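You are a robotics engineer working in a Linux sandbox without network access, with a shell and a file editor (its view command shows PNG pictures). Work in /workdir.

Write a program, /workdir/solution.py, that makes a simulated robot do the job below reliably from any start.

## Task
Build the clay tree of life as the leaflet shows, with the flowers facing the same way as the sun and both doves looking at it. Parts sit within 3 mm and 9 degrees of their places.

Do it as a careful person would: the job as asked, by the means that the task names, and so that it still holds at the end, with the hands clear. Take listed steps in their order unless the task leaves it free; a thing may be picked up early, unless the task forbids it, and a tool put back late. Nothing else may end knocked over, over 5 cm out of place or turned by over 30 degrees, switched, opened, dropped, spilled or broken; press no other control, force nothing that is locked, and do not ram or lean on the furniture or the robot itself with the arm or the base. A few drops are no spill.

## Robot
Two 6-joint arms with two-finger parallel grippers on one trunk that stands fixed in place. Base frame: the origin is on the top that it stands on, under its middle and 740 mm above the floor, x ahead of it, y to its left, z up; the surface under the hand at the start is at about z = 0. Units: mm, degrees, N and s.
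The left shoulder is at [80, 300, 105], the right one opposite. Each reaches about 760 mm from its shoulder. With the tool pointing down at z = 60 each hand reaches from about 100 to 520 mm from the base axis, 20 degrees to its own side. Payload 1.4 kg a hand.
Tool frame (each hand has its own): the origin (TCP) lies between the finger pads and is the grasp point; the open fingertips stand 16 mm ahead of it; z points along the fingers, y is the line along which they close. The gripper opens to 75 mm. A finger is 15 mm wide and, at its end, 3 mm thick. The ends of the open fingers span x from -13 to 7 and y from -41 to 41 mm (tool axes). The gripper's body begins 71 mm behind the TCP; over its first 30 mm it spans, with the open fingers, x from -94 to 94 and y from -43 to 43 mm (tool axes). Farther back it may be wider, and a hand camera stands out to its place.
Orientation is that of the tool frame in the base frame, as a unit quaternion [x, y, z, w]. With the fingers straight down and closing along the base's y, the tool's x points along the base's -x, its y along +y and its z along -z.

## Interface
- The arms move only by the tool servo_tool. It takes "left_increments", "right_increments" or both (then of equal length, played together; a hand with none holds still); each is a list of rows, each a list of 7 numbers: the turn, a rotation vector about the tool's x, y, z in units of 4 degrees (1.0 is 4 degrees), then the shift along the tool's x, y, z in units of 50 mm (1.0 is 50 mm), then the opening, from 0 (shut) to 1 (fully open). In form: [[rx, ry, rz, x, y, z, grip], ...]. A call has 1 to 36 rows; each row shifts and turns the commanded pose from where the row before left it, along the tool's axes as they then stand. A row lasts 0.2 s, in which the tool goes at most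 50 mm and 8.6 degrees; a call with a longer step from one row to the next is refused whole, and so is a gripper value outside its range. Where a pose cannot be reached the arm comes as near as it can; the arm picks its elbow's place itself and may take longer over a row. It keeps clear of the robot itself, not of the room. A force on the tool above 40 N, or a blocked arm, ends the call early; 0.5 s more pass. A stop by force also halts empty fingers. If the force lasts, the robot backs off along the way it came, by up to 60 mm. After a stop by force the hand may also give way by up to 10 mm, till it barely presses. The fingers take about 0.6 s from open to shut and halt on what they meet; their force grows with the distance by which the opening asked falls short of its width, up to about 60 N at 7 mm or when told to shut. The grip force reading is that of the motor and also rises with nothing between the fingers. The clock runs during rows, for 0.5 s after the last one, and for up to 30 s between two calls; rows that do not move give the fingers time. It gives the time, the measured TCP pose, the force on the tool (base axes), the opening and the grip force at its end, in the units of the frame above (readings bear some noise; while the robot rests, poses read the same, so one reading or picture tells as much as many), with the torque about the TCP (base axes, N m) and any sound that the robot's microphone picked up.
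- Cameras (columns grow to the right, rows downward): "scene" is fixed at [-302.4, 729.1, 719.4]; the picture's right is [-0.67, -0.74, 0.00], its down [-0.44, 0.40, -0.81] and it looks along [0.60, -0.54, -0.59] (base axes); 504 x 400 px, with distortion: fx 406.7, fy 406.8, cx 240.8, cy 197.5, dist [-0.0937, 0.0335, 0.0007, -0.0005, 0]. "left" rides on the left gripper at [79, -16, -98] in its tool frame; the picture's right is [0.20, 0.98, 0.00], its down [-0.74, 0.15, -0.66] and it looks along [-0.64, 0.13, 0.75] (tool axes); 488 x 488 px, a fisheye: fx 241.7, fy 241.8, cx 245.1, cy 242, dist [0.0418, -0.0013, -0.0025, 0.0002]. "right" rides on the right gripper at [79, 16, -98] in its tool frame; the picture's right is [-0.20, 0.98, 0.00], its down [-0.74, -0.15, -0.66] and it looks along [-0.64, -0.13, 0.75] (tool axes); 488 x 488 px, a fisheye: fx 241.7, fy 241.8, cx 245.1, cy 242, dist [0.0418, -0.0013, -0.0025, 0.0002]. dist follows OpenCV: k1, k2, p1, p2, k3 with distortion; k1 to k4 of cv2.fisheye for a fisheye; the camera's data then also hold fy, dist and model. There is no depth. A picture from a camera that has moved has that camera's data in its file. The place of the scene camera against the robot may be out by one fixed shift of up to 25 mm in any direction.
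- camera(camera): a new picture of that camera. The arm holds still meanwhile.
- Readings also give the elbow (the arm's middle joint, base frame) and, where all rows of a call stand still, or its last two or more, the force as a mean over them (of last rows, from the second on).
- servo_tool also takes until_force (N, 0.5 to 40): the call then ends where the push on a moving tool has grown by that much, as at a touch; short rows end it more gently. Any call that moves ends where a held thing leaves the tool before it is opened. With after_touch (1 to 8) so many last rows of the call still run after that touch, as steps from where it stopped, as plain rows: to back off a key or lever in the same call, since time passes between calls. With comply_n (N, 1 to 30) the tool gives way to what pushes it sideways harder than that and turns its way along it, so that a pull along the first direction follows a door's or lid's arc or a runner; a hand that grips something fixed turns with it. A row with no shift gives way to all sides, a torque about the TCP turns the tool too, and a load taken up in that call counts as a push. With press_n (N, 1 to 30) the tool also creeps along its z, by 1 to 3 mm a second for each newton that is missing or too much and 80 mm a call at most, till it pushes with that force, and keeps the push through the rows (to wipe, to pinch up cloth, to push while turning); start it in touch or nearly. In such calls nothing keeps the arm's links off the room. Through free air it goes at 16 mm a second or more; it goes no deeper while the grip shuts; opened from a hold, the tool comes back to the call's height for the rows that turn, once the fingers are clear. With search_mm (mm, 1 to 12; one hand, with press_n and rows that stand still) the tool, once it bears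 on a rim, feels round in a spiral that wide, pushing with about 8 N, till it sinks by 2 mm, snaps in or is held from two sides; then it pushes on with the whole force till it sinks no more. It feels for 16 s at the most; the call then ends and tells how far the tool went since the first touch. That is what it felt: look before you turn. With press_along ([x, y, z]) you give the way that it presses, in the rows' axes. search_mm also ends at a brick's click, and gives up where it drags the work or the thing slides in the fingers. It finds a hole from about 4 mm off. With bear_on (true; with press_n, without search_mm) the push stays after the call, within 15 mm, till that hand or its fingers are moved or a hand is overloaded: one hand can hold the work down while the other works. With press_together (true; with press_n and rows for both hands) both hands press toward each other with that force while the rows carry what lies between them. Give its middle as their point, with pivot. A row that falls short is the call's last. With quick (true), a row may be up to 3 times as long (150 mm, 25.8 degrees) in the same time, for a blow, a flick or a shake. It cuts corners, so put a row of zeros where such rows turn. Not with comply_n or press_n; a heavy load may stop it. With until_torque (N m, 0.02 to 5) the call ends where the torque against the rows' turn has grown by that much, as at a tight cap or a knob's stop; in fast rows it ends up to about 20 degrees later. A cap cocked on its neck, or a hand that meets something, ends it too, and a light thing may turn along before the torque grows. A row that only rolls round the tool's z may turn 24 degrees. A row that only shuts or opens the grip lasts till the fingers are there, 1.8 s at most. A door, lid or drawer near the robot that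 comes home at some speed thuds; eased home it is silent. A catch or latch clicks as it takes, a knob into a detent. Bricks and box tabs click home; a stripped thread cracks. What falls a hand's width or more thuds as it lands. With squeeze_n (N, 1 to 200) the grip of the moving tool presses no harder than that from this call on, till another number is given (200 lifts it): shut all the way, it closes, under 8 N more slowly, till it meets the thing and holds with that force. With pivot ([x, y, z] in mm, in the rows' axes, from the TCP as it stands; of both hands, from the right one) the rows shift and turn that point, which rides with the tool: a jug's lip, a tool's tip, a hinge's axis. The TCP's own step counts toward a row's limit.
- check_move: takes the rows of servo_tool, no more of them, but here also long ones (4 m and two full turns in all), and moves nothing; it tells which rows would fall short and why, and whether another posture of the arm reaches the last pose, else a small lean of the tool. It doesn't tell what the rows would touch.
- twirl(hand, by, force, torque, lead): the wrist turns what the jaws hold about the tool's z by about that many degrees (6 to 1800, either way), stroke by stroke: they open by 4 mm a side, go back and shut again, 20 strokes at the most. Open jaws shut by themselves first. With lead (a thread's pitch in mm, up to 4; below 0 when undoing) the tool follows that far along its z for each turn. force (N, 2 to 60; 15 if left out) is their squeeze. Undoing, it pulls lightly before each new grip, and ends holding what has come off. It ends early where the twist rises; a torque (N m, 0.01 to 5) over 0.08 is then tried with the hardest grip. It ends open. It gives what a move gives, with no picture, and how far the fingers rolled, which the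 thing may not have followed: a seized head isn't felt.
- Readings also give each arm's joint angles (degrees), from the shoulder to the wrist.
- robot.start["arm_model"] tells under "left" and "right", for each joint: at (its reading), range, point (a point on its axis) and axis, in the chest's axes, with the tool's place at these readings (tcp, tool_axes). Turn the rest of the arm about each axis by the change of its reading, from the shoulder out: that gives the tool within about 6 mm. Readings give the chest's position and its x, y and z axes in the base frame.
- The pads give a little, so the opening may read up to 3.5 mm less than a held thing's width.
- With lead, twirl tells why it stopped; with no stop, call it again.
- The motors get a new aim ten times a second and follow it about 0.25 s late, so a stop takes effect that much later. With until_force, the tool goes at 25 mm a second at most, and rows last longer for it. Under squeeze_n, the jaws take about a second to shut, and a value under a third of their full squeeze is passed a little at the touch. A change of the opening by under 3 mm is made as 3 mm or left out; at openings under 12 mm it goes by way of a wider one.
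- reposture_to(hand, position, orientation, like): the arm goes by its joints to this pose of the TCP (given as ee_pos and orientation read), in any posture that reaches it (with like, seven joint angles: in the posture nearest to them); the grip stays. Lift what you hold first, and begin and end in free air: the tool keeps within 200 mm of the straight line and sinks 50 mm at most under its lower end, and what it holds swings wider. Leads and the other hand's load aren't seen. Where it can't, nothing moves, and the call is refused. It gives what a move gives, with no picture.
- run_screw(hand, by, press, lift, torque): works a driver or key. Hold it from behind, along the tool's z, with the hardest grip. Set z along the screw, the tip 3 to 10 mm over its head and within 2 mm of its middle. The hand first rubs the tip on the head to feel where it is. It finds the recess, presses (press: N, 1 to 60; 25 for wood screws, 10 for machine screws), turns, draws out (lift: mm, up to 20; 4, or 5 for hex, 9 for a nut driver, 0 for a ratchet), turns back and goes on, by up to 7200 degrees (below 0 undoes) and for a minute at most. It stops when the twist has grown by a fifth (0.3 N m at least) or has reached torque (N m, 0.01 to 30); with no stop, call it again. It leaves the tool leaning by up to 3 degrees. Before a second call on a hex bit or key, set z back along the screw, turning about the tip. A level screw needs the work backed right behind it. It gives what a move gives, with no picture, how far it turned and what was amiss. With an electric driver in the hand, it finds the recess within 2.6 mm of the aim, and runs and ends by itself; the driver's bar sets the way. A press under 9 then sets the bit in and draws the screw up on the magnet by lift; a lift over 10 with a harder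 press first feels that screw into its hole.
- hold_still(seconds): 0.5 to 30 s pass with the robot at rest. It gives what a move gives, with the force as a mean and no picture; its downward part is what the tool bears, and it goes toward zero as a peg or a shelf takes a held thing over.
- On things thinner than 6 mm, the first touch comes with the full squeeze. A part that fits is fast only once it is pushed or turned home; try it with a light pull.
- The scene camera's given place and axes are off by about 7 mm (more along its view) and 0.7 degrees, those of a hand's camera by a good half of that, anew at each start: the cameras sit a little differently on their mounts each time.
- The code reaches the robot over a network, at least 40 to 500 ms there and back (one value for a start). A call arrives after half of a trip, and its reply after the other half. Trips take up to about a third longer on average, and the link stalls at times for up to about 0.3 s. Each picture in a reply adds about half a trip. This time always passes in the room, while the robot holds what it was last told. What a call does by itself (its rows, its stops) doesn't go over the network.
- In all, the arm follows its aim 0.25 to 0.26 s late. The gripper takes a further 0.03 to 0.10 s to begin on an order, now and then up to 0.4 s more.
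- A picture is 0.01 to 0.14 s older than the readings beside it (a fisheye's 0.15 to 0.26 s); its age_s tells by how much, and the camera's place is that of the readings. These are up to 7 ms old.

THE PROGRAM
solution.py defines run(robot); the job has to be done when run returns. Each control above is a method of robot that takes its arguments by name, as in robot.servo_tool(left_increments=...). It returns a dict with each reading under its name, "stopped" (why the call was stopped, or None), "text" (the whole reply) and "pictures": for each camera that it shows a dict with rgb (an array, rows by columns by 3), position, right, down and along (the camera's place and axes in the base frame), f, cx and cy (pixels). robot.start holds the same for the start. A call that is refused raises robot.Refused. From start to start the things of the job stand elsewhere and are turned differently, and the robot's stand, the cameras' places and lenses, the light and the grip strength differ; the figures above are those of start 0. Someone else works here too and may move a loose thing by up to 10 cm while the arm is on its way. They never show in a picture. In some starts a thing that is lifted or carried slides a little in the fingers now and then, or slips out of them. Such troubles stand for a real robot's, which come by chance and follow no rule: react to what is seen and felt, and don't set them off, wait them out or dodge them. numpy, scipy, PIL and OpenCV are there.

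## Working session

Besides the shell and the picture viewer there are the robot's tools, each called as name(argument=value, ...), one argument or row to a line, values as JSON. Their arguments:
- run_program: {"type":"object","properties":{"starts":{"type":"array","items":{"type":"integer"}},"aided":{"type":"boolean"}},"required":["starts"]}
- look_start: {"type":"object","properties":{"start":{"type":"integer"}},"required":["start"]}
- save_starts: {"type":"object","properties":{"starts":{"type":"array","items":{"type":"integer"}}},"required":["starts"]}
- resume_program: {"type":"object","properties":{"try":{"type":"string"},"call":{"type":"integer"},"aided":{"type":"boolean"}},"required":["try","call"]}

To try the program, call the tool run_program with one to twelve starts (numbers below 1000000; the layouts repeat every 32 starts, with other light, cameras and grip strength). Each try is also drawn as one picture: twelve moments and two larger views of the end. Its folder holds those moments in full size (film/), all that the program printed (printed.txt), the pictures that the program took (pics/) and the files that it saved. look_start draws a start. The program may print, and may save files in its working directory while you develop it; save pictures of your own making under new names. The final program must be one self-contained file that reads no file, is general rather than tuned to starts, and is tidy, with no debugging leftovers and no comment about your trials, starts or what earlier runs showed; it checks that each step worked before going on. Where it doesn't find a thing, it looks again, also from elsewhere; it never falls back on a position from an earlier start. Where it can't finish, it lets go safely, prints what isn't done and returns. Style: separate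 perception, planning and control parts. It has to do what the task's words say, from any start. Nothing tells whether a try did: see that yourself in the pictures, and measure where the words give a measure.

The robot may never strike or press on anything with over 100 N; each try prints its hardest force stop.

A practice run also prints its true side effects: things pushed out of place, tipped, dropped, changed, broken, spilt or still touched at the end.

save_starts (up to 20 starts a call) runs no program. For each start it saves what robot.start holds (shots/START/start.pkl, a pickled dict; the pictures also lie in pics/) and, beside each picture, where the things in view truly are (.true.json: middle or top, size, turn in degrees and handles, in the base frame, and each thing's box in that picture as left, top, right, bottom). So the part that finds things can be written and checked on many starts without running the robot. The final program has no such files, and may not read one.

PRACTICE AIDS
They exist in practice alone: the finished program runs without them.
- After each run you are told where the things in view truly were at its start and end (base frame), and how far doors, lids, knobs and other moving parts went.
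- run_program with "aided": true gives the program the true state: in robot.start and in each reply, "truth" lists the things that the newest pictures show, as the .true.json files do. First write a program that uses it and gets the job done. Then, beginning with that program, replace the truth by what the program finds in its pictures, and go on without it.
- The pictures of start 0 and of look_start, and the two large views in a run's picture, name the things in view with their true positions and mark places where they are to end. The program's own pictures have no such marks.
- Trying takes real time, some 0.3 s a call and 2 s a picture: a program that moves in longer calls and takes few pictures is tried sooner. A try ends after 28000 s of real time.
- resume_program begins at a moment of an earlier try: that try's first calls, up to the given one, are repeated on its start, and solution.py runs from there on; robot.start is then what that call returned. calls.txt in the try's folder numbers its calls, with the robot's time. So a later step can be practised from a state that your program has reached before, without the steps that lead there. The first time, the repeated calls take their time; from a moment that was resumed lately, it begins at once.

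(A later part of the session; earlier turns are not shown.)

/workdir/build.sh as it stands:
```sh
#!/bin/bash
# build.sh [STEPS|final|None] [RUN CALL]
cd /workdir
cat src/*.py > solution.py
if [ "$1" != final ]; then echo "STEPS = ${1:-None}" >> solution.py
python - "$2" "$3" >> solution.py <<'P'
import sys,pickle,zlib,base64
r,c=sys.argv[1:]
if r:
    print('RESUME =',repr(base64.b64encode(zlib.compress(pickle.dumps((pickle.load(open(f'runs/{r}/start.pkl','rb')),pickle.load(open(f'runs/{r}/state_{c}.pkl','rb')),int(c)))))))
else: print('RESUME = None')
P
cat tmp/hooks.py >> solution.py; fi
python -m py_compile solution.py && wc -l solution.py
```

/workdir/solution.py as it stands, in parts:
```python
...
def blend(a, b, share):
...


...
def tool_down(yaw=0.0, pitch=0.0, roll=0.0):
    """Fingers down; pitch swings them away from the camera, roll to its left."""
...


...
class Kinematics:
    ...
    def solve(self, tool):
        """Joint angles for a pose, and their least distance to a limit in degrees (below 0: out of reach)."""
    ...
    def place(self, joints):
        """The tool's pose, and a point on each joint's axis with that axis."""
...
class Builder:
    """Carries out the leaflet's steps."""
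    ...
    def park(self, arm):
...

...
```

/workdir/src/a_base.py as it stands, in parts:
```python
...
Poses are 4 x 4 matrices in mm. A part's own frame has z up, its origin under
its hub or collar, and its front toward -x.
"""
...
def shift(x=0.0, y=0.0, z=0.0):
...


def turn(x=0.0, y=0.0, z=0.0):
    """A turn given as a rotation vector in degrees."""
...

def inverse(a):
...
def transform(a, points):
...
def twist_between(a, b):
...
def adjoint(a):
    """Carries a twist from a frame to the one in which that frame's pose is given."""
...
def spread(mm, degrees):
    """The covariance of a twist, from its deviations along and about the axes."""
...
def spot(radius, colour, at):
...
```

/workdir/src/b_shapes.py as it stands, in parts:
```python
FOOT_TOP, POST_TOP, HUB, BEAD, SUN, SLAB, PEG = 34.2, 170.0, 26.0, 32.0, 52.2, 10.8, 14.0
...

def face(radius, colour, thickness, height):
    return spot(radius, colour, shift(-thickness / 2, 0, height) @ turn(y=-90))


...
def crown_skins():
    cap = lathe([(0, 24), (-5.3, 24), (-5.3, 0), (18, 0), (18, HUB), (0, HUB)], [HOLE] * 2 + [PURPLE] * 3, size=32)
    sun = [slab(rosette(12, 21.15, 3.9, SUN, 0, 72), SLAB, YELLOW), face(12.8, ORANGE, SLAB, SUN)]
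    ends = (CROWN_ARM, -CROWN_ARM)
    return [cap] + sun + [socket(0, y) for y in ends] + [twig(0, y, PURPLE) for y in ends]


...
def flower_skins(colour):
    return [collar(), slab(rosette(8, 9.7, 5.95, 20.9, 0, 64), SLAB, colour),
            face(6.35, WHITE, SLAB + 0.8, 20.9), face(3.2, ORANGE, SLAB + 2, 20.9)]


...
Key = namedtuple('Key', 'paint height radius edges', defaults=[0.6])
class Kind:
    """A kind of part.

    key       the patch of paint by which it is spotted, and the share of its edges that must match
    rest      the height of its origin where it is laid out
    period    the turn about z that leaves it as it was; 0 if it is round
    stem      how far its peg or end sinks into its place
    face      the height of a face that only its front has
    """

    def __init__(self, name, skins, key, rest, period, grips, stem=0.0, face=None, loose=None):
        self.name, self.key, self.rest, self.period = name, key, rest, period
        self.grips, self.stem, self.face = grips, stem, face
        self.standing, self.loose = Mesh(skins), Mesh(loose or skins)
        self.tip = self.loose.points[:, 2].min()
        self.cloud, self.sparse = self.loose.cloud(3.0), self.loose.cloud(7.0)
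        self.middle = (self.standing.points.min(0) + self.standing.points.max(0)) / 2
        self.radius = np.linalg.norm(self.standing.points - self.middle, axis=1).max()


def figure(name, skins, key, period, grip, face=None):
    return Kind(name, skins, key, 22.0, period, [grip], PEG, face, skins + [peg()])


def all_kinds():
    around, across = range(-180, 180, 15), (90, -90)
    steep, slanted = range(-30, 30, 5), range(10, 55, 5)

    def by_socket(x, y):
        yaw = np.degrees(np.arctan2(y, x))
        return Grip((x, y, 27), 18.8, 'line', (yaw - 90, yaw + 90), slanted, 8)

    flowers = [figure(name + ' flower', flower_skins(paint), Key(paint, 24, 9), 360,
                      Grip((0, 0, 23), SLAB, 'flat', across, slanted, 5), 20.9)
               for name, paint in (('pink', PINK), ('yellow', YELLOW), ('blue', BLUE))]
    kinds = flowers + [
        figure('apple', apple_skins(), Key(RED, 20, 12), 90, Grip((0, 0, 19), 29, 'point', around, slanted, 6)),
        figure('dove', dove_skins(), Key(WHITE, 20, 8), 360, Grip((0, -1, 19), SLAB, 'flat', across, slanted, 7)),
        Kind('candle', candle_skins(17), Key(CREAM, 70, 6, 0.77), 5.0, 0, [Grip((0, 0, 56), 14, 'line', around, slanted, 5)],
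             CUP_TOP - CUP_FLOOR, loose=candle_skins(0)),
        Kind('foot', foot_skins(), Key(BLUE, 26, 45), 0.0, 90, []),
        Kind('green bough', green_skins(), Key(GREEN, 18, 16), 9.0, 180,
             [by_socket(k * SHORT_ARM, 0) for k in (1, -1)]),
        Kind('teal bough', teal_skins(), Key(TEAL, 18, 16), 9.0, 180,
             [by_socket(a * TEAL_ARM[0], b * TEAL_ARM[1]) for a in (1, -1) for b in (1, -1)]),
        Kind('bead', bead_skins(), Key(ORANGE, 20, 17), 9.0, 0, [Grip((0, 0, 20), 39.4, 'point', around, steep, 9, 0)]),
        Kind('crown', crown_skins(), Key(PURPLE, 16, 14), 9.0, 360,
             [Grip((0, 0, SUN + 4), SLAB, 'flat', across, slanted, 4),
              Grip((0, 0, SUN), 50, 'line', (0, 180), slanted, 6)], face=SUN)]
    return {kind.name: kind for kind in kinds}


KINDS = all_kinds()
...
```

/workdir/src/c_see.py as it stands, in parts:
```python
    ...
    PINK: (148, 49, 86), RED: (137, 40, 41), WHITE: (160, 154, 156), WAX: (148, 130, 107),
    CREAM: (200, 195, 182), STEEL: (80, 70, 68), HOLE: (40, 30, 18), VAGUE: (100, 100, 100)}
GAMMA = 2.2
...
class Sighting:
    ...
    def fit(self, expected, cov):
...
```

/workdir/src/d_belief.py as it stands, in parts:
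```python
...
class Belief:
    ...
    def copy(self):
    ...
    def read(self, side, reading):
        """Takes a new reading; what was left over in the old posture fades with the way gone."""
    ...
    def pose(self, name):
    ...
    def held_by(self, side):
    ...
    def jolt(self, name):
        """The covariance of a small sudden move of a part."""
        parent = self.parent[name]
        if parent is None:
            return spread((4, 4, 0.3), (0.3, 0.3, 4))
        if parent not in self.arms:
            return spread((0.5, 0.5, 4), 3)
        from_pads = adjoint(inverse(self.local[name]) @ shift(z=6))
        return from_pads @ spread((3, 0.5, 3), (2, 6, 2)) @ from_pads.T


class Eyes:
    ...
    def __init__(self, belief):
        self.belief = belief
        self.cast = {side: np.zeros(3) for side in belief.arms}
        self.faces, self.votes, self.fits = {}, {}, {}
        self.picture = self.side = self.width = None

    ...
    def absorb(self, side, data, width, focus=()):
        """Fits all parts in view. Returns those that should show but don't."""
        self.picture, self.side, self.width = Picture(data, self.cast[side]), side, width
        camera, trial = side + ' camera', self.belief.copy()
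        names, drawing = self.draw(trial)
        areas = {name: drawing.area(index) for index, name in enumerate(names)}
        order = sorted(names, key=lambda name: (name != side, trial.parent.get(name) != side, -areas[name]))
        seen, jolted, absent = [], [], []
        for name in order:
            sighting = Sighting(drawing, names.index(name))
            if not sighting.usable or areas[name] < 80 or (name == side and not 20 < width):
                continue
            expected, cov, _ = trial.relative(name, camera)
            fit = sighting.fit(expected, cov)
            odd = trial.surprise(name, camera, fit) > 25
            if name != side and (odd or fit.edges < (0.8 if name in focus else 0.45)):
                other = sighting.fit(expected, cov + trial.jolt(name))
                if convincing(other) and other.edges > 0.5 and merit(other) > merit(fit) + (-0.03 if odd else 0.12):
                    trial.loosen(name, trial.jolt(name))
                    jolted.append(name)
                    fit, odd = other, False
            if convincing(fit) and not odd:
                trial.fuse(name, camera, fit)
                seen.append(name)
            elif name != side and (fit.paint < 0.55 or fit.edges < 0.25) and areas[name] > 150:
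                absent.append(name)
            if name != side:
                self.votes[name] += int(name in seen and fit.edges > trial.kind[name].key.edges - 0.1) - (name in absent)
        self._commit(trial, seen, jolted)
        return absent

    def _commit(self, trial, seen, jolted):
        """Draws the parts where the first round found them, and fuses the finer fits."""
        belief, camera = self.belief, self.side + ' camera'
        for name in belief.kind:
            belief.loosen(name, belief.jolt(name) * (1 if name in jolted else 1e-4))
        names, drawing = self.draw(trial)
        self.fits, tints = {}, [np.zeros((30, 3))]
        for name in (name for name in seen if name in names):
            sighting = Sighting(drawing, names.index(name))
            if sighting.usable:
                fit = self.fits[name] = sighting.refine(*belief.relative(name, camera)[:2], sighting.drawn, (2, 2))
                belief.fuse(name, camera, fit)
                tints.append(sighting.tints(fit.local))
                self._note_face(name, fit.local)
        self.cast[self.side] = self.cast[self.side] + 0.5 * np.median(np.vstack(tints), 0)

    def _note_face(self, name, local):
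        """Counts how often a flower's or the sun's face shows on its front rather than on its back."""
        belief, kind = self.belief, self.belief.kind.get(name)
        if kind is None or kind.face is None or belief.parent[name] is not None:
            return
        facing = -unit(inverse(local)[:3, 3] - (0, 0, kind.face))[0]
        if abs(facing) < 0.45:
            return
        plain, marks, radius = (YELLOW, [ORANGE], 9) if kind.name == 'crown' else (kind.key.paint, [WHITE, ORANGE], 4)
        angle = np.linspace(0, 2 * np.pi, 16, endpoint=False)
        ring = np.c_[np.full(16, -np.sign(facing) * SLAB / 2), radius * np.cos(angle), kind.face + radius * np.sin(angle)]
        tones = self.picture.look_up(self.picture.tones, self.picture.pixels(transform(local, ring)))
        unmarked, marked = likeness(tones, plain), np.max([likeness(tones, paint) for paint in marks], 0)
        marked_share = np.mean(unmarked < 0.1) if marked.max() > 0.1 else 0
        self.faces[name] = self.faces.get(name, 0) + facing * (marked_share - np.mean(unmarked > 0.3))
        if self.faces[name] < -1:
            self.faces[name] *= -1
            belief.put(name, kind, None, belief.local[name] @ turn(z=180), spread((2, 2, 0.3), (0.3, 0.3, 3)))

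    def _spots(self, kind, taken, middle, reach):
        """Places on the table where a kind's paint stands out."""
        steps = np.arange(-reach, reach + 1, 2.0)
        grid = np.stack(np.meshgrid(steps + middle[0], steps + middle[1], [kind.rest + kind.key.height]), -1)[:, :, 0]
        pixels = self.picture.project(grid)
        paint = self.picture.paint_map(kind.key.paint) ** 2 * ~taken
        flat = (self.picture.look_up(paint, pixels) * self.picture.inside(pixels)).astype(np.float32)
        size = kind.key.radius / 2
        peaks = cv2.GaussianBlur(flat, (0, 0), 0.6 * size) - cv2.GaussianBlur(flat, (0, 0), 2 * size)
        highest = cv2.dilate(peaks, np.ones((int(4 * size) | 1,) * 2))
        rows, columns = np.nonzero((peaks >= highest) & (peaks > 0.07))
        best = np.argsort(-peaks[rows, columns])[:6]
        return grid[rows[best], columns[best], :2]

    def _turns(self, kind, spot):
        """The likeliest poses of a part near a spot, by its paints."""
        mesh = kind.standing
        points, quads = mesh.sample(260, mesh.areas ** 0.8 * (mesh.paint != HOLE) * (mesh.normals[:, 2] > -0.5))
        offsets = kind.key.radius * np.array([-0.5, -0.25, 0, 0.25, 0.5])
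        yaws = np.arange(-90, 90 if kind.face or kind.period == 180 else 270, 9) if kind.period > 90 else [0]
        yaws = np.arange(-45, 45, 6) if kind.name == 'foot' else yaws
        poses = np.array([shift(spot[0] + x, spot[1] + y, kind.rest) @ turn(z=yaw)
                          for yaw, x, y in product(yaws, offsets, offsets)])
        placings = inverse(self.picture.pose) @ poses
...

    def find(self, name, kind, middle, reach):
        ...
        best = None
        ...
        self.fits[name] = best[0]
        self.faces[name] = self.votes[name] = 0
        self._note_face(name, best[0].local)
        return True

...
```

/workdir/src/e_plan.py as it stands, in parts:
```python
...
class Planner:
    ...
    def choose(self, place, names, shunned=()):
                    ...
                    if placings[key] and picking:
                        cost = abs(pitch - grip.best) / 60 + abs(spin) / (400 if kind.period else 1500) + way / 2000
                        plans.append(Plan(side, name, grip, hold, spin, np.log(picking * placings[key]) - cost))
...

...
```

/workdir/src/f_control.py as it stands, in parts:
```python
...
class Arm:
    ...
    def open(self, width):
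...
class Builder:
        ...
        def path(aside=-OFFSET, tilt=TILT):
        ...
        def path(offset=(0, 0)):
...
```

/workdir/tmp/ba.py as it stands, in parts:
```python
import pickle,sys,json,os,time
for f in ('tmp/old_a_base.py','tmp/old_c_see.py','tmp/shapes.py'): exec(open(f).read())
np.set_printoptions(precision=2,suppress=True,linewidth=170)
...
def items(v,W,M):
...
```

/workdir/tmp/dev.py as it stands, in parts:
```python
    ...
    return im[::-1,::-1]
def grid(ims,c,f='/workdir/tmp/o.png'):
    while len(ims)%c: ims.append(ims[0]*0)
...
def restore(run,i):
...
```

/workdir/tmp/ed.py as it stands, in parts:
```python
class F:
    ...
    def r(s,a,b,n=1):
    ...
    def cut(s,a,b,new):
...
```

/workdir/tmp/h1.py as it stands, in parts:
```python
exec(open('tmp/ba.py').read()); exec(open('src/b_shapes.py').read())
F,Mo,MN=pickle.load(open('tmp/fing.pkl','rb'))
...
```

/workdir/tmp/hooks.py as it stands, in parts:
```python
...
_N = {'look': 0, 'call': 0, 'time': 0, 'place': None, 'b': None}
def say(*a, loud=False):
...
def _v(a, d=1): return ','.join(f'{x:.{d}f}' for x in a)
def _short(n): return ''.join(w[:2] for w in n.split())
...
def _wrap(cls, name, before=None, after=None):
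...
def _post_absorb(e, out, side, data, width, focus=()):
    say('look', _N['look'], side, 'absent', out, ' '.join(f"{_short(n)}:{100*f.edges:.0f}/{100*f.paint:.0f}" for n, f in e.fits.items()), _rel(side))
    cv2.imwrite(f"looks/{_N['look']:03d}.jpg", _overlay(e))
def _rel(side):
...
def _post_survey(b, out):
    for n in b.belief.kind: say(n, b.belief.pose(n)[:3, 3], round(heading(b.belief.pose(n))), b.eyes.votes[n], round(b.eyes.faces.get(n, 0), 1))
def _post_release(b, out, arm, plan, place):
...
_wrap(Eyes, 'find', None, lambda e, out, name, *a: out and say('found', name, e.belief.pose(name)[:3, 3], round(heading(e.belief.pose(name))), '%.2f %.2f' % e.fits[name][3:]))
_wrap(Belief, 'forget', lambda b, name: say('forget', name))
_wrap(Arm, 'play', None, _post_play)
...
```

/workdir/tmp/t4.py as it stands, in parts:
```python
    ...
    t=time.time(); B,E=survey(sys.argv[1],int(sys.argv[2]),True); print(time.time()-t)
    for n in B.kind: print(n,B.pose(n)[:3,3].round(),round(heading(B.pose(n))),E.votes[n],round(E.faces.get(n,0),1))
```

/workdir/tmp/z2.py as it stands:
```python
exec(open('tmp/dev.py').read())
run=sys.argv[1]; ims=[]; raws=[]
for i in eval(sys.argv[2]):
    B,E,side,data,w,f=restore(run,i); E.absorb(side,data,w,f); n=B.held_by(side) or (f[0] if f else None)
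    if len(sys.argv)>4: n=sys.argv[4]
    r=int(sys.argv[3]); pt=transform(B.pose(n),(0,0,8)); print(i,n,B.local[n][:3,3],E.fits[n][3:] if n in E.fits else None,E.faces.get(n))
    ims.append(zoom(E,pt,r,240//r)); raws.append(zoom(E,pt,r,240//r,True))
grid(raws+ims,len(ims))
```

```bash
cd /workdir; cat > tmp/e1.py <<'E'
import sys; sys.path.insert(0,'/workdir/tmp')
from ed import F
F('c_see.py').r("STEEL: (80, 70, 68)","STEEL: (69, 58, 49)").w()
F('a_base.py').r("its hub or collar, and its front toward -x.","its hub or collar, and its faces toward x and -x.").w()
f=F('b_shapes.py')
f.r('''def face(radius, colour, thickness, height):
    return spot(radius, colour, shift(-thickness / 2, 0, height) @ turn(y=-90))''','''def faces(radius, colour, thickness, height):
    return [spot(radius, colour, shift(k * thickness / 2, 0, height) @ turn(y=k * 90)) for k in (1, -1)]''')
f.r("face(12.8, ORANGE, SLAB, SUN)]","*faces(12.8, ORANGE, SLAB, SUN)]").r("face(6.35, WHITE, SLAB + 0.8, 20.9), face(3.2, ORANGE, SLAB + 2, 20.9)]","*faces(6.35, WHITE, SLAB + 0.8, 20.9), *faces(3.2, ORANGE, SLAB + 2, 20.9)]")
f.r("    face      the height of a face that only its front has\n","").r("stem=0.0, face=None, loose=None","stem=0.0, loose=None").r("self.grips, self.stem, self.face = grips, stem, face","self.grips, self.stem = grips, stem")
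f.r("period, grip, face=None):","period, grip):").r("PEG, face, skins","PEG, skins").r("Key(paint, 24, 9), 360,","Key(paint, 24, 9), 180,").r("across, slanted, 5), 20.9)","across, slanted, 5))")
f.r("Key(PURPLE, 16, 14), 9.0, 360,","Key(PURPLE, 16, 14), 9.0, 180,").r(", 6)], face=SUN)]",", 6)])]")
f.w()
f=F('d_belief.py')
f.cut("    def _note_face(","    def _spots(","").r("                self._note_face(name, fit.local)\n","").r("        self._note_face(name, best[0].local)\n","").r("self.faces[name] = self.votes[name] = 0","self.votes[name] = 0").r("self.faces, self.votes, self.fits = {}, {}, {}","self.votes, self.fits, self.crisp = {}, {}, {}")
f.r("np.arange(-90, 90 if kind.face or kind.period == 180 else 270, 9) if","np.arange(-90, kind.period - 90, 9) if")
f.r('''        from_pads = adjoint(inverse(self.local[name]) @ shift(z=6))
        return from_pads @ spread((3, 0.5, 3), (2, 6, 2)) @ from_pads.T
''','''        from_pads = adjoint(inverse(self.local[name]) @ shift(z=6))
        sinking = np.r_[4 * self.pose(parent)[2, :3] * (1, 0, 1), 0, 0, 0]
        return from_pads @ (spread((1.2, 0.4, 1.2), (1.5, 6, 1.5)) + np.outer(sinking, sinking)) @ from_pads.T
''')
f.r('''            if name != side and (odd or fit.edges < (0.8 if name in focus else 0.45)):
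''','''            usual = 0.8 * self.crisp.get(name, 0) if name == held else 0.8 * (name in focus)
            if name != side and (odd or fit.edges < max(usual, 0.45)):
''')
f.r("        camera, trial = side + ' camera', self.belief.copy()\n","        camera, trial, held = side + ' camera', self.belief.copy(), self.belief.held_by(side)\n")
f.r("(name != side, trial.parent.get(name) != side, -areas[name])","(name != side, name != held, -areas[name])")
f.r("        self._commit(trial, seen, jolted)\n","        self._commit(trial, seen, jolted)\n        if held in self.fits:\n            self.crisp[held] = self.fits[held].edges\n")
f.w()
f=F('e_plan.py')
f.r("abs(spin) / (400 if kind.period else 1500)","abs(spin) / {0: 1500, 90: 900}.get(kind.period, 150)")
f.w()
f=F('tmp/hooks.py')
f.r(", round(b.eyes.faces.get(n, 0), 1)","").r("""say('look', _N['look'], side, 'absent', out, ' '.join(f"{_short(n)}:{100*f.edges:.0f}/{100*f.paint:.0f}" for n, f in e.fits.items()), _rel(side))""","""say('look', _N['look'], side[0], *(['absent', out] if out else []), ' '.join(f"{_short(n)}:{100*f.edges:.0f}/{100*f.paint:.0f}" for n, f in e.fits.items() if not focus or n in focus or (_N['place'] and e.belief.kind.get(n) is KINDS[_N['place'].holder])), _rel(side))""")
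f.r("_wrap(Belief, 'forget',","_wrap(Eyes, '_commit', lambda e, trial, seen, jolted: jolted and say('NOTE jolt', *[n+' '+_v(twist_between(e.belief.local[n], trial.local[n])*[1, 1, 1, 57, 57, 57]) for n in jolted]))\n_wrap(Belief, 'forget',")
f.w()
F('tmp/t4.py').r(",round(E.faces.get(n,0),1)","").w()
F('tmp/z2.py').r(",E.faces.get(n)","").w()
E
python tmp/e1.py; cat > tmp/t7.py <<'E'
# slide detection: perturb the believed hold, see whether a picture puts it right
exec(open('tmp/dev.py').read())
run=sys.argv[1]; rng=np.random.default_rng(1)
for i in eval(sys.argv[2]):
    B,E,side,data,w,fo=restore(run,i); n=B.held_by(side); E.absorb(side,data,w,fo); k=B.kind[n]
    def tip(B): return transform(B.local[n],(0,0,k.tip))
    t0=tip(B); e0=E.fits[n].edges if n in E.fits else 0; B0=restore(run,i)[0]; out=['%d %s e%.2f moved %.1f'%(i,n,e0,np.linalg.norm(t0-tip(B0)))]
    for mm,deg in ((1.5,0),(3,0),(6,0),(0,4),(0,-8),(3,5)):
        B,E,*_=restore(run,i); E.crisp[n]=e0; g=B.pose(side)[2,:3]*(1,0,1)
        B.local[n]=shift(*mm*g)@shift(z=6)@turn(y=deg)@shift(z=-6)@B.local[n]; B._frames={}; a=np.linalg.norm(tip(B)-t0)
        E.absorb(side,data,w,fo); out.append('%.1f>%.1f%s'%(a,np.linalg.norm(tip(B)-t0),'' if n in E.fits else '!'))
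    print(*out)
E
grep "look.*tip" runs/017_start2/log.txt | awk '{printf "%s ", $3}'; echo; python tmp/t7.py 017_start2 "[6,14,21,28,35,41,49,50,59,69,75,82,88,89]"
```

```text
5 6 12 13 19 20 26 27 33 34 40 41 42 48 49 50 51 52 58 59 60 61 67 68 74 75 81 82 88 89 90 91 92 93 94 95 96 97 98 99 100 
6 apple 1 e0.90 moved 0.1 1.5>0.1 3.0>0.2 6.0>0.6 2.2>1.9 4.5>0.4 4.1>0.2Traceback (most recent call last):
  File "/workdir/tmp/t7.py", line 5, in <module>
    B,E,side,data,w,fo=restore(run,i); n=B.held_by(side); E.absorb(side,data,w,fo); k=B.kind[n]
                                                                                      ~~~~~~^^^
KeyError: None
```

```bash
cd /workdir; python tmp/t7.py 017_start2 "[13,20,27,34,41,48,58,68,75,82,88,89]"
```

```text
13 apple 2 e0.89 moved 0.1 1.5>1.1 3.0>0.2 5.9>0.2 2.2>2.0 4.5>4.3 4.0>0.3
20 pink flower 2 e0.74 moved 0.3 1.4>1.2 2.9>2.9! 5.9>4.7 2.2>2.0 5.1>5.1 3.9>3.9!
27 pink flower 1 e0.76 moved 0.1 1.4>0.7 2.9>0.5 5.9>3.8 2.4>2.1 4.8>5.0 4.0>0.5
34 candle 1 e0.72 moved 0.1 1.4>16.4 2.9>3.1 5.9>5.8 3.6>15.6 7.4>16.0 5.2>5.4
41 candle 2 e0.84 moved 0.2 1.4>1.3 2.9>2.9 5.9>5.9 3.7>7.7 7.8>11.9 5.3>5.3
48 bead 2 e0.76 moved 0.7 1.7>0.8 3.2>1.8 6.1>1.1 2.2>1.5 2.6>2.0 4.0>1.3
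58 teal bough 1 e0.79 moved 0.1 1.6>0.1 3.1>0.1 6.1>0.2 1.9>0.1 3.8>0.2 3.9>0.2
68 yellow flower 1 e0.84 moved 0.1 1.5>3.1 3.0>0.2 5.9>0.4 2.4>2.3 5.0>3.3 4.0>0.5
75 yellow flower 2 e0.68 moved 0.2 1.3>1.1 2.8>2.8 5.8>1.2 2.4>2.5 5.0>5.0 3.9>1.1
82 blue flower 1 e0.70 moved 0.1 1.4>3.8 2.9>3.6 5.9>3.4 2.4>2.2 4.8>3.8 4.1>3.3
88 blue flower 2 e0.54 moved 0.3 1.6>1.3 3.1>0.3 6.1>0.9 2.7>1.8 4.8>5.0 4.4>0.8
89 blue flower 2 e0.61 moved 0.1 1.6>1.3 3.1>3.0 6.0>2.8 2.5>2.0 5.0>5.2 4.3>3.2
```

```bash
cd /workdir; ./build.sh
```

```text
1849 solution.py
```

run_program(
  starts=[3,4,5,6],
)

```text
start 3: the program ran to its end; ended at 1348 s after 709 calls; force stops 0; side effects: none; picture: runs/018_start3/film.png
truly, at the start (base frame, mm): green bough middle [359.0, 389.0, 32.0], turned -88.0 degrees; teal bough middle [222.0, 313.0, 26.0], turned -88.0 degrees; sun crown middle [161.0, 453.0, 48.0], turned -88.0 degrees; orange bead middle [234.0, 499.0, 25.0], turned -88.0 degrees; orange bead middle [237.0, 427.0, 25.0], turned -88.0 degrees; candle middle [387.0, -193.0, 44.0], turned -96.0 degrees; candle middle [371.0, -336.0, 44.0], turned -96.0 degrees; pink flower middle [309.0, -330.0, 34.0], turned -96.0 degrees; pink flower middle [202.0, -173.0, 34.0], turned -96.0 degrees; red clay apple middle [325.0, -186.0, 31.0], turned -96.0 degrees; red clay apple middle [186.0, -316.0, 31.0], turned -96.0 degrees; yellow flower middle [256.0, -251.0, 34.0], turned -96.0 degrees; yellow flower middle [263.0, -180.0, 34.0], turned -96.0 degrees; blue flower middle [194.0, -244.0, 34.0], turned -96.0 degrees; blue flower middle [317.0, -258.0, 34.0], turned -96.0 degrees; white dove middle [379.0, -265.0, 32.0], turned -96.0 degrees
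truly, at the end (base frame, mm): green bough middle [220.0, 90.0, 57.0], turned -90.0 degrees; teal bough middle [220.0, 90.0, 109.0], turned -90.0 degrees; sun crown middle [220.0, 90.0, 189.0], turned -89.0 degrees; orange bead middle [221.0, 90.0, 134.0], turned -90.0 degrees; orange bead middle [221.0, 90.0, 76.0], turned 166.0 degrees; candle middle [220.0, -33.0, 106.0], turned -96.0 degrees; candle middle [220.0, 213.0, 106.0], turned -83.0 degrees; pink flower middle [220.0, 10.0, 79.0], turned -90.0 degrees; pink flower middle [220.0, 170.0, 79.0], turned -90.0 degrees; red clay apple middle [282.0, 90.0, 76.0], turned -90.0 degrees; red clay apple middle [158.0, 90.0, 76.0], turned 0.0 degrees; yellow flower middle [189.0, 142.0, 137.0], turned -90.0 degrees; yellow flower middle [189.0, 38.0, 136.0], turned -90.0 degrees; blue flower middle [251.0, 142.0, 137.0], turned -89.0 degrees; blue flower middle [251.0, 38.0, 136.0], turned -89.0 degrees; white dove middle [219.0, 144.0, 193.0], turned -89.0 degrees
calls 709 looks 142 real 950 cpu 167

start 4: the program ran to its end; ended at 265 s after 107 calls; force stops 0; side effects: none; picture: runs/018_start4/film.png
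truly, at the start (base frame, mm): green bough middle [359.0, 371.0, 32.0], turned -91.0 degrees; teal bough middle [218.0, 302.0, 26.0], turned -91.0 degrees; sun crown middle [164.0, 445.0, 48.0], turned -91.0 degrees; orange bead middle [240.0, 487.0, 25.0], turned -91.0 degrees; orange bead middle [239.0, 415.0, 25.0], turned -91.0 degrees; candle middle [396.0, -156.0, 44.0], turned -87.0 degrees; candle middle [402.0, -300.0, 44.0], turned -87.0 degrees; pink flower middle [340.0, -303.0, 34.0], turned -87.0 degrees; pink flower middle [210.0, -165.0, 34.0], turned -87.0 degrees; red clay apple middle [334.0, -159.0, 31.0], turned -87.0 degrees; red clay apple middle [216.0, -308.0, 31.0], turned -87.0 degrees; yellow flower middle [275.0, -234.0, 34.0], turned -87.0 degrees; yellow flower middle [272.0, -162.0, 34.0], turned -87.0 degrees; blue flower middle [213.0, -236.0, 34.0], turned -87.0 degrees; blue flower middle [337.0, -231.0, 34.0], turned -87.0 degrees; white dove middle [399.0, -228.0, 32.0], turned -87.0 degrees
truly, at the end (base frame, mm): green bough middle [220.0, 90.0, 57.0], turned -90.0 degrees; teal bough middle [218.0, 302.0, 26.0], turned -91.0 degrees; sun crown middle [164.0, 445.0, 48.0], turned -91.0 degrees; orange bead middle [240.0, 487.0, 25.0], turned -91.0 degrees; orange bead middle [239.0, 415.0, 25.0], turned -91.0 degrees; candle middle [396.0, -156.0, 44.0], turned -87.0 degrees; candle middle [402.0, -300.0, 44.0], turned -87.0 degrees; pink flower middle [340.0, -303.0, 34.0], turned -87.0 degrees; pink flower middle [210.0, -165.0, 34.0], turned -87.0 degrees; red clay apple middle [334.0, -159.0, 31.0], turned -87.0 degrees; red clay apple middle [216.0, -308.0, 31.0], turned -87.0 degrees; yellow flower middle [275.0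, -234.0, 34.0], turned -87.0 degrees; yellow flower middle [272.0, -162.0, 34.0], turned -87.0 degrees; blue flower middle [213.0, -236.0, 34.0], turned -87.0 degrees; blue flower middle [337.0, -231.0, 34.0], turned -87.0 degrees; white dove middle [399.0, -228.0, 32.0], turned -87.0 degrees
TROUBLE in pick the hand met something
TROUBLE in pick the hand met something
TROUBLE in pick the hand met something
TROUBLE in pick the hand met something
TROUBLE in pick the hand met something
TROUBLE in fill no apple could be picked up
Stopped, since no apple could be picked up. Not done: apple, apple, pink flower, pink flower, candle, candle, bead, teal bough, yellow flower, yellow flower, blue flower, blue flower, bead, crown, dove, dove
calls 107 looks 30 real 188 cpu 71

start 5: the program ran to its end; ended at 183 s after 76 calls; force stops 0; side effects: none; picture: runs/018_start5/film.png
truly, at the start (base frame, mm): green bough middle [356.0, 376.0, 32.0], turned -93.0 degrees; teal bough middle [213.0, 313.0, 26.0], turned -93.0 degrees; sun crown middle [165.0, 457.0, 48.0], turned -93.0 degrees; orange bead middle [242.0, 497.0, 25.0], turned -93.0 degrees; orange bead middle [238.0, 425.0, 25.0], turned -93.0 degrees; candle middle [399.0, -209.0, 44.0], turned -102.0 degrees; candle middle [369.0, -349.0, 44.0], turned -102.0 degrees; pink flower middle [309.0, -336.0, 34.0], turned -102.0 degrees; pink flower middle [217.0, -170.0, 34.0], turned -102.0 degrees; red clay apple middle [339.0, -196.0, 31.0], turned -102.0 degrees; red clay apple middle [187.0, -311.0, 31.0], turned -102.0 degrees; yellow flower middle [263.0, -253.0, 34.0], turned -102.0 degrees; yellow flower middle [278.0, -183.0, 34.0], turned -102.0 degrees; blue flower middle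 [202.0, -240.0, 34.0], turned -102.0 degrees; blue flower middle [324.0, -266.0, 34.0], turned -102.0 degrees; white dove middle [384.0, -279.0, 32.0], turned -102.0 degrees
truly, at the end (base frame, mm): green bough middle [220.0, 90.0, 57.0], turned -90.0 degrees; teal bough middle [213.0, 313.0, 26.0], turned -93.0 degrees; sun crown middle [165.0, 457.0, 48.0], turned -93.0 degrees; orange bead middle [242.0, 497.0, 25.0], turned -93.0 degrees; orange bead middle [238.0, 425.0, 25.0], turned -93.0 degrees; candle middle [369.0, -349.0, 44.0], turned -102.0 degrees; pink flower middle [309.0, -336.0, 34.0], turned -102.0 degrees; pink flower middle [217.0, -170.0, 34.0], turned -102.0 degrees; red clay apple middle [339.0, -196.0, 31.0], turned -102.0 degrees; red clay apple middle [187.0, -311.0, 31.0], turned -102.0 degrees; yellow flower middle [263.0, -253.0, 34.0], turned -102.0 degrees; yellow flower middle [278.0, -183.0, 34.0], turned -102.0 degrees; blue flower middle [202.0, -240.0, 34.0], turned -102.0 degrees; blue flower middle [324.0, -266.0, 34.0], turned -102.0 degrees; white dove middle [384.0, -279.0, 32.0], turned -102.0 degrees; white dove middle [248.0, -324.0, 32.0], turned -102.0 degrees
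TROUBLE in fill there is no clear way
Stopped, since there is no clear way. Not done: apple, apple, pink flower, pink flower, candle, candle, bead, teal bough, yellow flower, yellow flower, blue flower, blue flower, bead, crown, dove, dove
calls 76 looks 20 real 123 cpu 39

start 6: the program ran to its end; ended at 1385 s after 679 calls; force stops 0; side effects: none; picture: runs/018_start6/film.png
truly, at the start (base frame, mm): green bough middle [350.0, 375.0, 32.0], turned -93.0 degrees; teal bough middle [207.0, 312.0, 26.0], turned -93.0 degrees; sun crown middle [159.0, 456.0, 48.0], turned -93.0 degrees; orange bead middle [236.0, 495.0, 25.0], turned -93.0 degrees; orange bead middle [232.0, 424.0, 25.0], turned -93.0 degrees; candle middle [383.0, -158.0, 44.0], turned -90.0 degrees; candle middle [383.0, -302.0, 44.0], turned -90.0 degrees; pink flower middle [321.0, -302.0, 34.0], turned -90.0 degrees; pink flower middle [197.0, -158.0, 34.0], turned -90.0 degrees; red clay apple middle [321.0, -158.0, 31.0], turned -90.0 degrees; red clay apple middle [197.0, -302.0, 31.0], turned -90.0 degrees; yellow flower middle [259.0, -230.0, 34.0], turned -90.0 degrees; yellow flower middle [259.0, -158.0, 34.0], turned -90.0 degrees; blue flower middle [197.0, -230.0, 34.0], turned -90.0 degrees; blue flower middle [321.0, -230.0, 34.0], turned -90.0 degrees; white dove middle [383.0, -230.0, 32.0], turned -90.0 degrees
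truly, at the end (base frame, mm): green bough middle [220.0, 90.0, 57.0], turned -90.0 degrees; teal bough middle [220.0, 90.0, 109.0], turned -90.0 degrees; sun crown middle [220.0, 90.0, 189.0], turned -90.0 degrees; orange bead middle [220.0, 91.0, 134.0], turned -95.0 degrees; orange bead middle [221.0, 90.0, 76.0], turned 177.0 degrees; candle middle [220.0, -33.0, 106.0], turned -92.0 degrees; candle middle [221.0, 213.0, 106.0], turned -94.0 degrees; pink flower middle [220.0, 10.0, 79.0], turned -90.0 degrees; pink flower middle [221.0, 170.0, 79.0], turned -90.0 degrees; red clay apple middle [159.0, 91.0, 76.0], turned 0.0 degrees; yellow flower middle [189.0, 142.0, 137.0], turned -90.0 degrees; yellow flower middle [189.0, 38.0, 137.0], turned -90.0 degrees; blue flower middle [251.0, 142.0, 137.0], turned -90.0 degrees; blue flower middle [251.0, 39.0, 137.0], turned -90.0 degrees; white dove middle [220.0, 144.0, 193.0], turned -90.0 degrees; white dove middle [220.0, 36.0, 193.0], turned 90.0 degrees
calls 679 looks 140 real 946 cpu 173
```

```bash
cd /workdir; python tmp/s.py 018
```

```text
== 018_start3
  22 green bough | 49 calls, tries 1 Fmax 9 | L y-90 p25 s0 -0.93 | [-0.1 -0.2 0.2] [-0.1 0.2 -0.2] holder [0. 0.2 -0.2]
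  71 apple | 41 calls, tries 1 Fmax 10 | R y15 p20 s0 -1.00 | [0. -0.1 0.2] [-0.3 0.4 -0.2] holder [-0. 0.1 -0.2]
 112 apple | 38 calls, tries 1 Fmax 8 | R y45 p10 s90 -0.96 | [0.1 0.2 0.3] [-0.7 -0.3 -0.6] holder [0.4 -0.1 -0.6]
 150 pink flower | 38 calls, tries 1 Fmax 7 | L y-90 p25 s0 -0.78 | [-0.2 0. 0.6] [-2.4 -0.1 0.3] holder [0.2 -0.1 -0.8]
 188 pink flower | 37 calls, tries 1 Fmax 8 | R y90 p25 s0 -0.60 | [-0.3 -0.1 0.5] [1.7 0.4 -1.] holder [-0.1 -0.1 -0.4]
 225 candle | 36 calls, tries 1 Fmax 4 | R y60 p40 s15 -0.47 | [-0. -0. -0.4] [0. 0.3 15.] holder [0.1 -0.2 -0.1]
 261 candle | 40 calls, tries 1 Fmax 6 | R y75 p25 s0 -0.17 | [-0.1 0.1 -0.1] [0.2 -0. 0.4] holder [0. -0.1 -0.1]
 301 bead | 50 calls, tries 1 Fmax 10 | L y-75 p-25 s-105 -1.05 | NOTE jolt bead 1 0.6,-1.4,0.2,-2.5,-0.9,0.0 | [0.2 -0.2 0.3] [-0.3 0.6 -104.7] holder [0.2 0.1 -0.8]
 351 teal bough | 44 calls, tries 1 Fmax 10 | L y-31 p25 s0 -0.14 | [0.3 -0.4 -0.3] [-0.1 -0. -0.4] holder [0.3 0.2 -0.7]
 395 yellow flower | 37 calls, tries 1 Fmax 12 | R y90 p30 s0 -0.73 | [0. 0.2 0.9] [0.7 0.7 -2.] holder [0.3 -0.5 -0.4]
 432 yellow flower | 32 calls, tries 1 Fmax 11 | R y90 p25 s0 -0.58 | [0.1 -0.1 0.3] [1.8 0.4 -1.5] holder [0.1 -0.1 -0.2]
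 464 blue flower | 34 calls, tries 1 Fmax 6 | R y90 p35 s0 -0.82 | NOTE jolt yellow flower 1 -0.4,-0.8,1.3,-3.8,-1.5,-3.8 | [-0. 0. 0.8] [-0.3 0.1 1.2] holder [0.5 -0. -0.]
 498 blue flower | 34 calls, tries 1 Fmax 6 | R y90 p25 s0 -0.59 | [-0.1 -0.1 0.8] [1.8 0.6 -1.2] holder [0.3 -0.2 0.3]
 532 bead | 42 calls, tries 1 Fmax 11 | L y-30 p20 s0 -0.78 | [0.4 0.1 1.] [0. -1.6 -0.1] holder [0. 0.3 -0.7]
 574 crown | 38 calls, tries 1 Fmax 12 | L y-0 p45 s0 -0.58 | [-0.3 -0.2 0.4] [0. 0.5 -0.6] holder [0.1 0.3 -0.8]
 612 dove | 37 calls, tries 1 Fmax 9 | R y90 p40 s0 -1.72 | NOTE jolt blue flower 1 0.2,-0.2,-1.8,-4.4,0.9,1.6 | [0.1 -0. -0.2] [-2.4 0.2 -0.7] holder [0. -0.1 -0.1]
 649 dove | 60 calls, tries 2 Fmax 8 | R y-90 p25 s0 -1.19 | [0.1 -0.1 0.5] [-0.2 0.3 -0.4] holder [0.3 -0. 0.9]
== 018_start4
  22 green bough | 53 calls, tries 1 Fmax 8 | L y-90 p20 s0 -1.39 | [0.3 -0. 0.2] [-0.2 -0.3 0.5] holder [0.1 0.2 -2.]
  75 apple | 32 calls, tries 0 Fmax 2 | R y30 p15 s0 -0.97 | REPLY None ["right hand out of reach, approached as far as the arm can: row 2 (row 2: the arm would meet the robot's body; short by 3.0 mm and 0.0 deg | TROUBLE in pick the hand met something | R y30 p15 s0 -0.98 | NOTE jolt yellow flower 2 -1.3,-0.9,-0.0,0.1,0.0,-0.7 | REPLY None ["right hand out of reach, approached as far as the arm can: row 3 (row 3: the arm would meet the robot's body; short by 5.0 mm and 0.0 deg | TROUBLE in pick the hand met something | R y30 p15 s0 -0.99 | REPLY None ["right hand out of reach, approached as far as the arm can: row 1 (row 1: the arm would meet the robot's body; short by 3.0 mm and 0.0 deg | TROUBLE in pick the hand met something | R y30 p15 s0 -0.98 | REPLY None ["right hand out of reach, approached as far as the arm can: row 3 (row 3: the arm would meet the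 robot's body; short by 5.0 mm and 0.0 deg | TROUBLE in pick the hand met something | R y30 p15 s0 -1.00 | REPLY None ["right hand out of reach, approached as far as the arm can: row 3 (row 3: the arm would meet the robot's body; short by 4.0 mm and 0.0 deg | TROUBLE in pick the hand met something | TROUBLE in fill no apple could be picked up
== 018_start5
  22 green bough | 54 calls, tries 1 Fmax 13 | L y-90 p20 s0 -1.77 | [0.2 -0. 0.2] [-0. -0.2 0.7] holder [0. 0. -1.]
  76 apple | 0 calls, tries 0 Fmax 0 | R y15 p20 s0 -1.05 | TROUBLE in fill there is no clear way
== 018_start6
  22 green bough | 48 calls, tries 1 Fmax 13 | L y-90 p20 s0 -0.73 | [-0.1 0. 0.3] [-0.1 0.2 -0.4] holder [0.1 0.1 0.4]
  70 apple | 43 calls, tries 1 Fmax 6 | R y15 p20 s0 -1.00 | [0. 0. 0.1] [-0.2 0.5 -0.3] holder [0. 0.1 0.3]
 113 apple | 37 calls, tries 1 Fmax 9 | R y45 p10 s90 -0.96 | [-0. 0.2 0.5] [-0.4 -0.1 -0.5] holder [0.3 -0.2 -0.2]
 150 pink flower | 35 calls, tries 1 Fmax 10 | L y-90 p25 s0 -0.72 | [-0.2 0.1 0.4] [-1.8 -0.6 -1.] holder [0.2 -0.1 -0.1]
 185 pink flower | 37 calls, tries 1 Fmax 8 | R y90 p25 s0 -0.61 | [-0.3 -0.1 0.7] [2.1 -0.2 0.5] holder [-0. -0.1 -0.]
 222 candle | 30 calls, tries 1 Fmax 7 | R y75 p40 s0 -0.46 | [-0.1 -0. -0.2] [0.3 -0. -0.] holder [0.2 -0. -0.2]
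 252 candle | 36 calls, tries 1 Fmax 7 | R y75 p25 s0 -0.17 | [-0.1 -0.1 -0.4] [-0.1 0.1 -0.] holder [-0. -0.1 -0.1]
 288 bead | 51 calls, tries 1 Fmax 12 | L y-90 p-25 s-90 -0.90 | [0.1 -0.2 0.3] [-0.5 0.2 -89.7] holder [0.1 0.2 -0.4]
 339 teal bough | 46 calls, tries 1 Fmax 9 | L y-31 p25 s0 -0.11 | NOTE jolt teal bough 1 0.2,-0.2,-3.5,-1.5,-2.4,-0.7 | [0.3 -0.1 -0.4] [-0.2 -0.1 -0.1] holder [0.2 0.3 -0.3]
 385 yellow flower | 38 calls, tries 1 Fmax 7 | R y90 p30 s0 -0.73 | [0.2 0.2 0.8] [0.3 0.5 -0.3] holder [0.7 -0.5 0.]
 423 yellow flower | 35 calls, tries 1 Fmax 14 | R y90 p25 s0 -0.58 | [0. 0.2 0.9] [2.4 0.2 -1.7] holder [0.2 -0.2 0.]
 458 blue flower | 35 calls, tries 1 Fmax 8 | R y90 p35 s0 -0.82 | NOTE jolt blue flower 2 -0.3,-0.1,1.4,0.4,0.3,0.9 | [-0.5 -0.3 0.7] [-3. 0.6 2.1] holder [0.6 0.1 0.1]
 493 blue flower | 30 calls, tries 1 Fmax 10 | R y90 p25 s0 -0.59 | [-0.2 -0. 0.9] [2.2 0.7 -0.6] holder [0.3 -0.2 0.2]
 523 bead | 39 calls, tries 1 Fmax 6 | L y-30 p15 s0 -0.68 | NOTE jolt pink flower 1 -0.1,-0.0,-1.8,-1.2,1.8,2.5 | [0. 0.3 0.6] [-0.9 -1.6 0.3] holder [-0. 0.2 -0.3]
 562 crown | 38 calls, tries 1 Fmax 12 | L y-0 p40 s0 -0.60 | [-0.1 -0.2 0.1] [0.2 0.2 -0.8] holder [-0. 0.3 -0.2]
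 600 dove | 41 calls, tries 1 Fmax 9 | R y90 p40 s0 -1.69 | NOTE jolt dove 1 0.2,0.5,-1.1,-1.9,-0.8,0.8 | [-0.1 0. -0.3] [-2.1 0.3 -0.] holder [0.1 0. -0.1]
 641 dove | 38 calls, tries 1 Fmax 10 | R y-90 p25 s0 -1.23 | [-0.2 -0.2 1.] [-1.1 0.1 -1.2] holder [0.3 -0. 0.2]
```

```bash
cd /workdir; python - <<'E'
import cv2,numpy as np
a=cv2.imread('runs/018_start3/film.png')[600:]; b=cv2.imread('runs/018_start3/looks/142.jpg'); c=cv2.imread('runs/018_start6/looks/140.jpg')
cv2.imwrite('tmp/o.png',np.vstack([a,np.hstack([cv2.resize(b,(640,640)),cv2.resize(c,(640,640))])]))
E
grep REPLY runs/018_start4/log.txt | head -2; grep -A8 "FILL apple" runs/018_start4/log.txt | cut -c1-200
```

```text
83 REPLY None ["right hand out of reach, approached as far as the arm can: row 2 (row 2: the arm would meet the robot's body; short by 3.0 mm and 0.0 degrees)", "right joints allow a turn about the tool's z of: [0.0, -80.0]"]
89 REPLY None ["right hand out of reach, approached as far as the arm can: row 3 (row 3: the arm would meet the robot's body; short by 5.0 mm and 0.0 degrees)", "right joints allow a turn about the tool's z of: [0.0, -80.0]"]
75 FILL apple [62.1  0.  32.3] time 168.0
75 PLAN apple 2 right [ 0  0 19] yaw 30 pitch 15 spin 0 score -0.97
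77    l 65 339.4,493.5,205.4 lag -1.1,1.7,-4.9 F -0,-0,0 w 34.3 
77 pick
78    r 25 211.0,-317.5,82.8 lag -1.2,3.0,3.4 F 1,0,1 w 44.1 
79 look 21 r ap2:92/98 grbo1:65/82 
80    r 1 210.4,-313.4,67.7 lag -0.4,-1.0,-1.5 F 0,0,1 w 44.1 
81    r 1 210.4,-313.3,66.2 lag -0.5,-1.2,0.1 F -0,0,0 w 44.1 
82 look 22 r ap2:94/95 grbo1:71/80 
```

View /workdir/tmp/o.png

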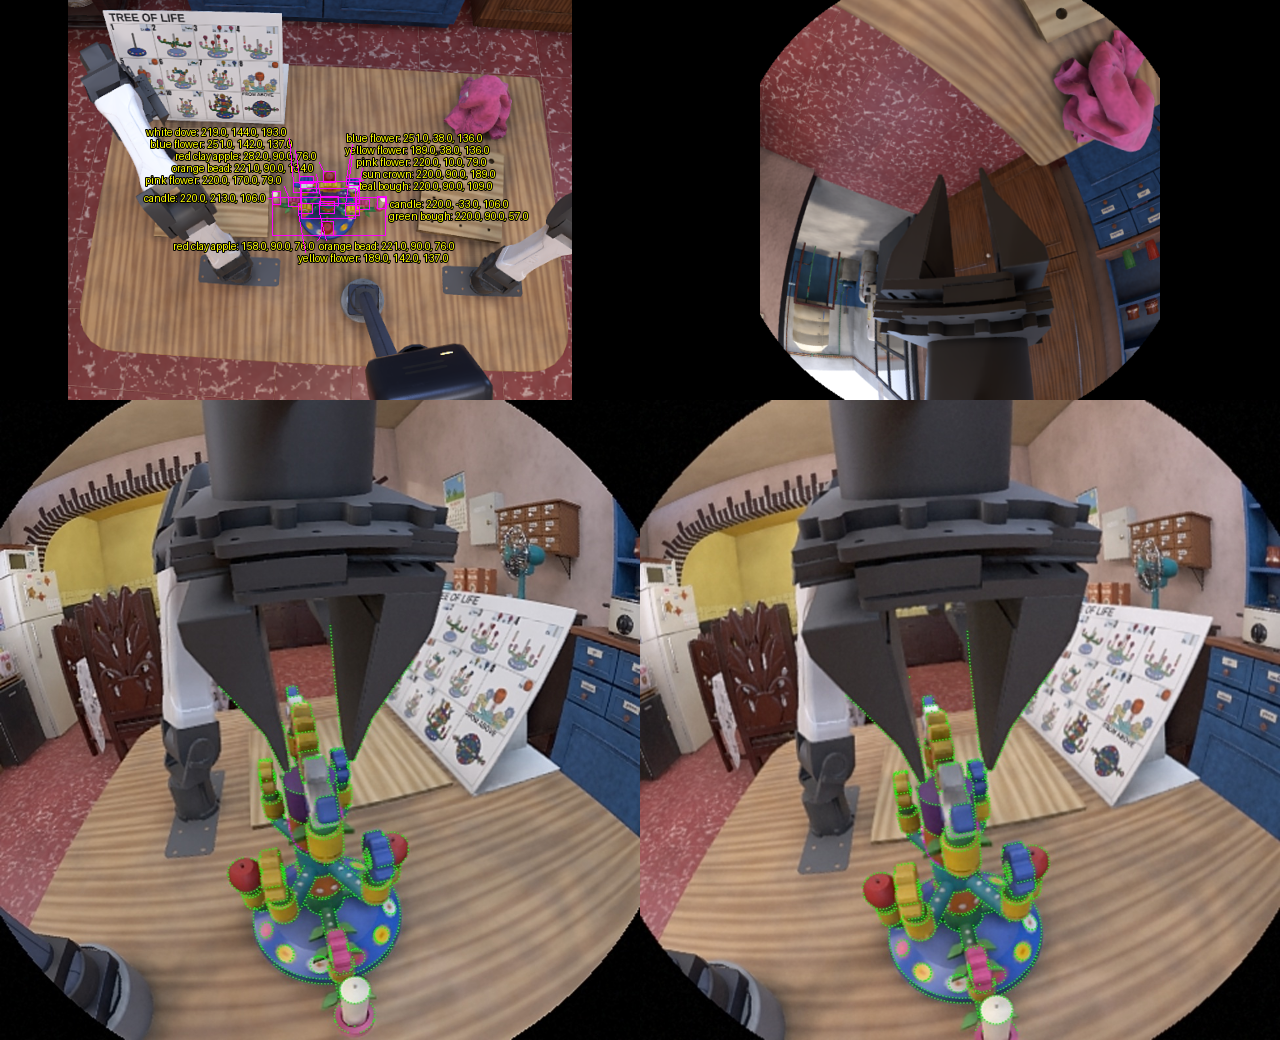

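```bash
cd /workdir; cat src/*.py > solution.py; cat >> solution.py <<'E'
import pickle
def run(robot):
    b=Builder(robot); out=[]; rng=np.random.default_rng(0)
    for s,a in b.arms.items(): b.park(a)
    def rows(a,poses):
        r=[]; c=a.reading
        for p in poses:
            t=twist_between(c,p); c=p; r.append([*(np.degrees(t[3:])/4).tolist(),*(t[:3]/50).tolist(),0.5])
        return r
    for side in ('right','left'):
        a=b.arms[side]; K=b.belief.arms[side]; base=K.points[0]*(1,1,0); sg=1 if side=='left' else -1; n=0
        while n<170:
            mode=('own','own','pole','other')[n%4]
            yaw,pitch,z=rng.uniform(-110,110),rng.uniform(-25,45),rng.uniform(40,200)
            if mode=='own':
                be=rng.uniform(-90,50)*sg; R=turn(z=be); p0=shift(*base)@R@shift(290,0,z)@tool_down(yaw,pitch); p1=shift(*base)@R@shift(90,0,z)@tool_down(yaw,pitch)
            else:
                tgt=np.array([0,0,0.]) if mode=='pole' else b.belief.arms['left' if side=='right' else 'right'].points[0]*(1,1,0)
                d=turn(z=rng.uniform(0,70)*sg)[:3,0]; T=tool_down(yaw*.8-70*sg,pitch if mode=='pole' else rng.uniform(15,50))
                p0=shift(*(tgt+d*270+(0,0,z)))@T; p1=shift(*(tgt+d*70+(0,0,z)))@T
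            if K.solve(p0)[1]<3: continue
            j0,j1=K.solve(a.reading)[0],K.solve(p0)[0]
            way=[K.place(j0+(j1-j0)*t)[0] for t in (.25,.5,.75,1)]+[blend(p0,p1,t) for t in np.linspace(0,1,21)[1:]]
            try: text=robot.check_move(**{side+'_increments':rows(a,way)})['text']
            except robot.Refused as e: text='REFUSED '+str(e)
            out.append((side,mode,way,text)); n+=1
    pickle.dump((robot.start,{s:a.reading for s,a in b.arms.items()},out),open('probe.pkl','wb'))
    print(out[0][3][:700]); print(out[3][3][:700])
E
```

```text
(no output)
```

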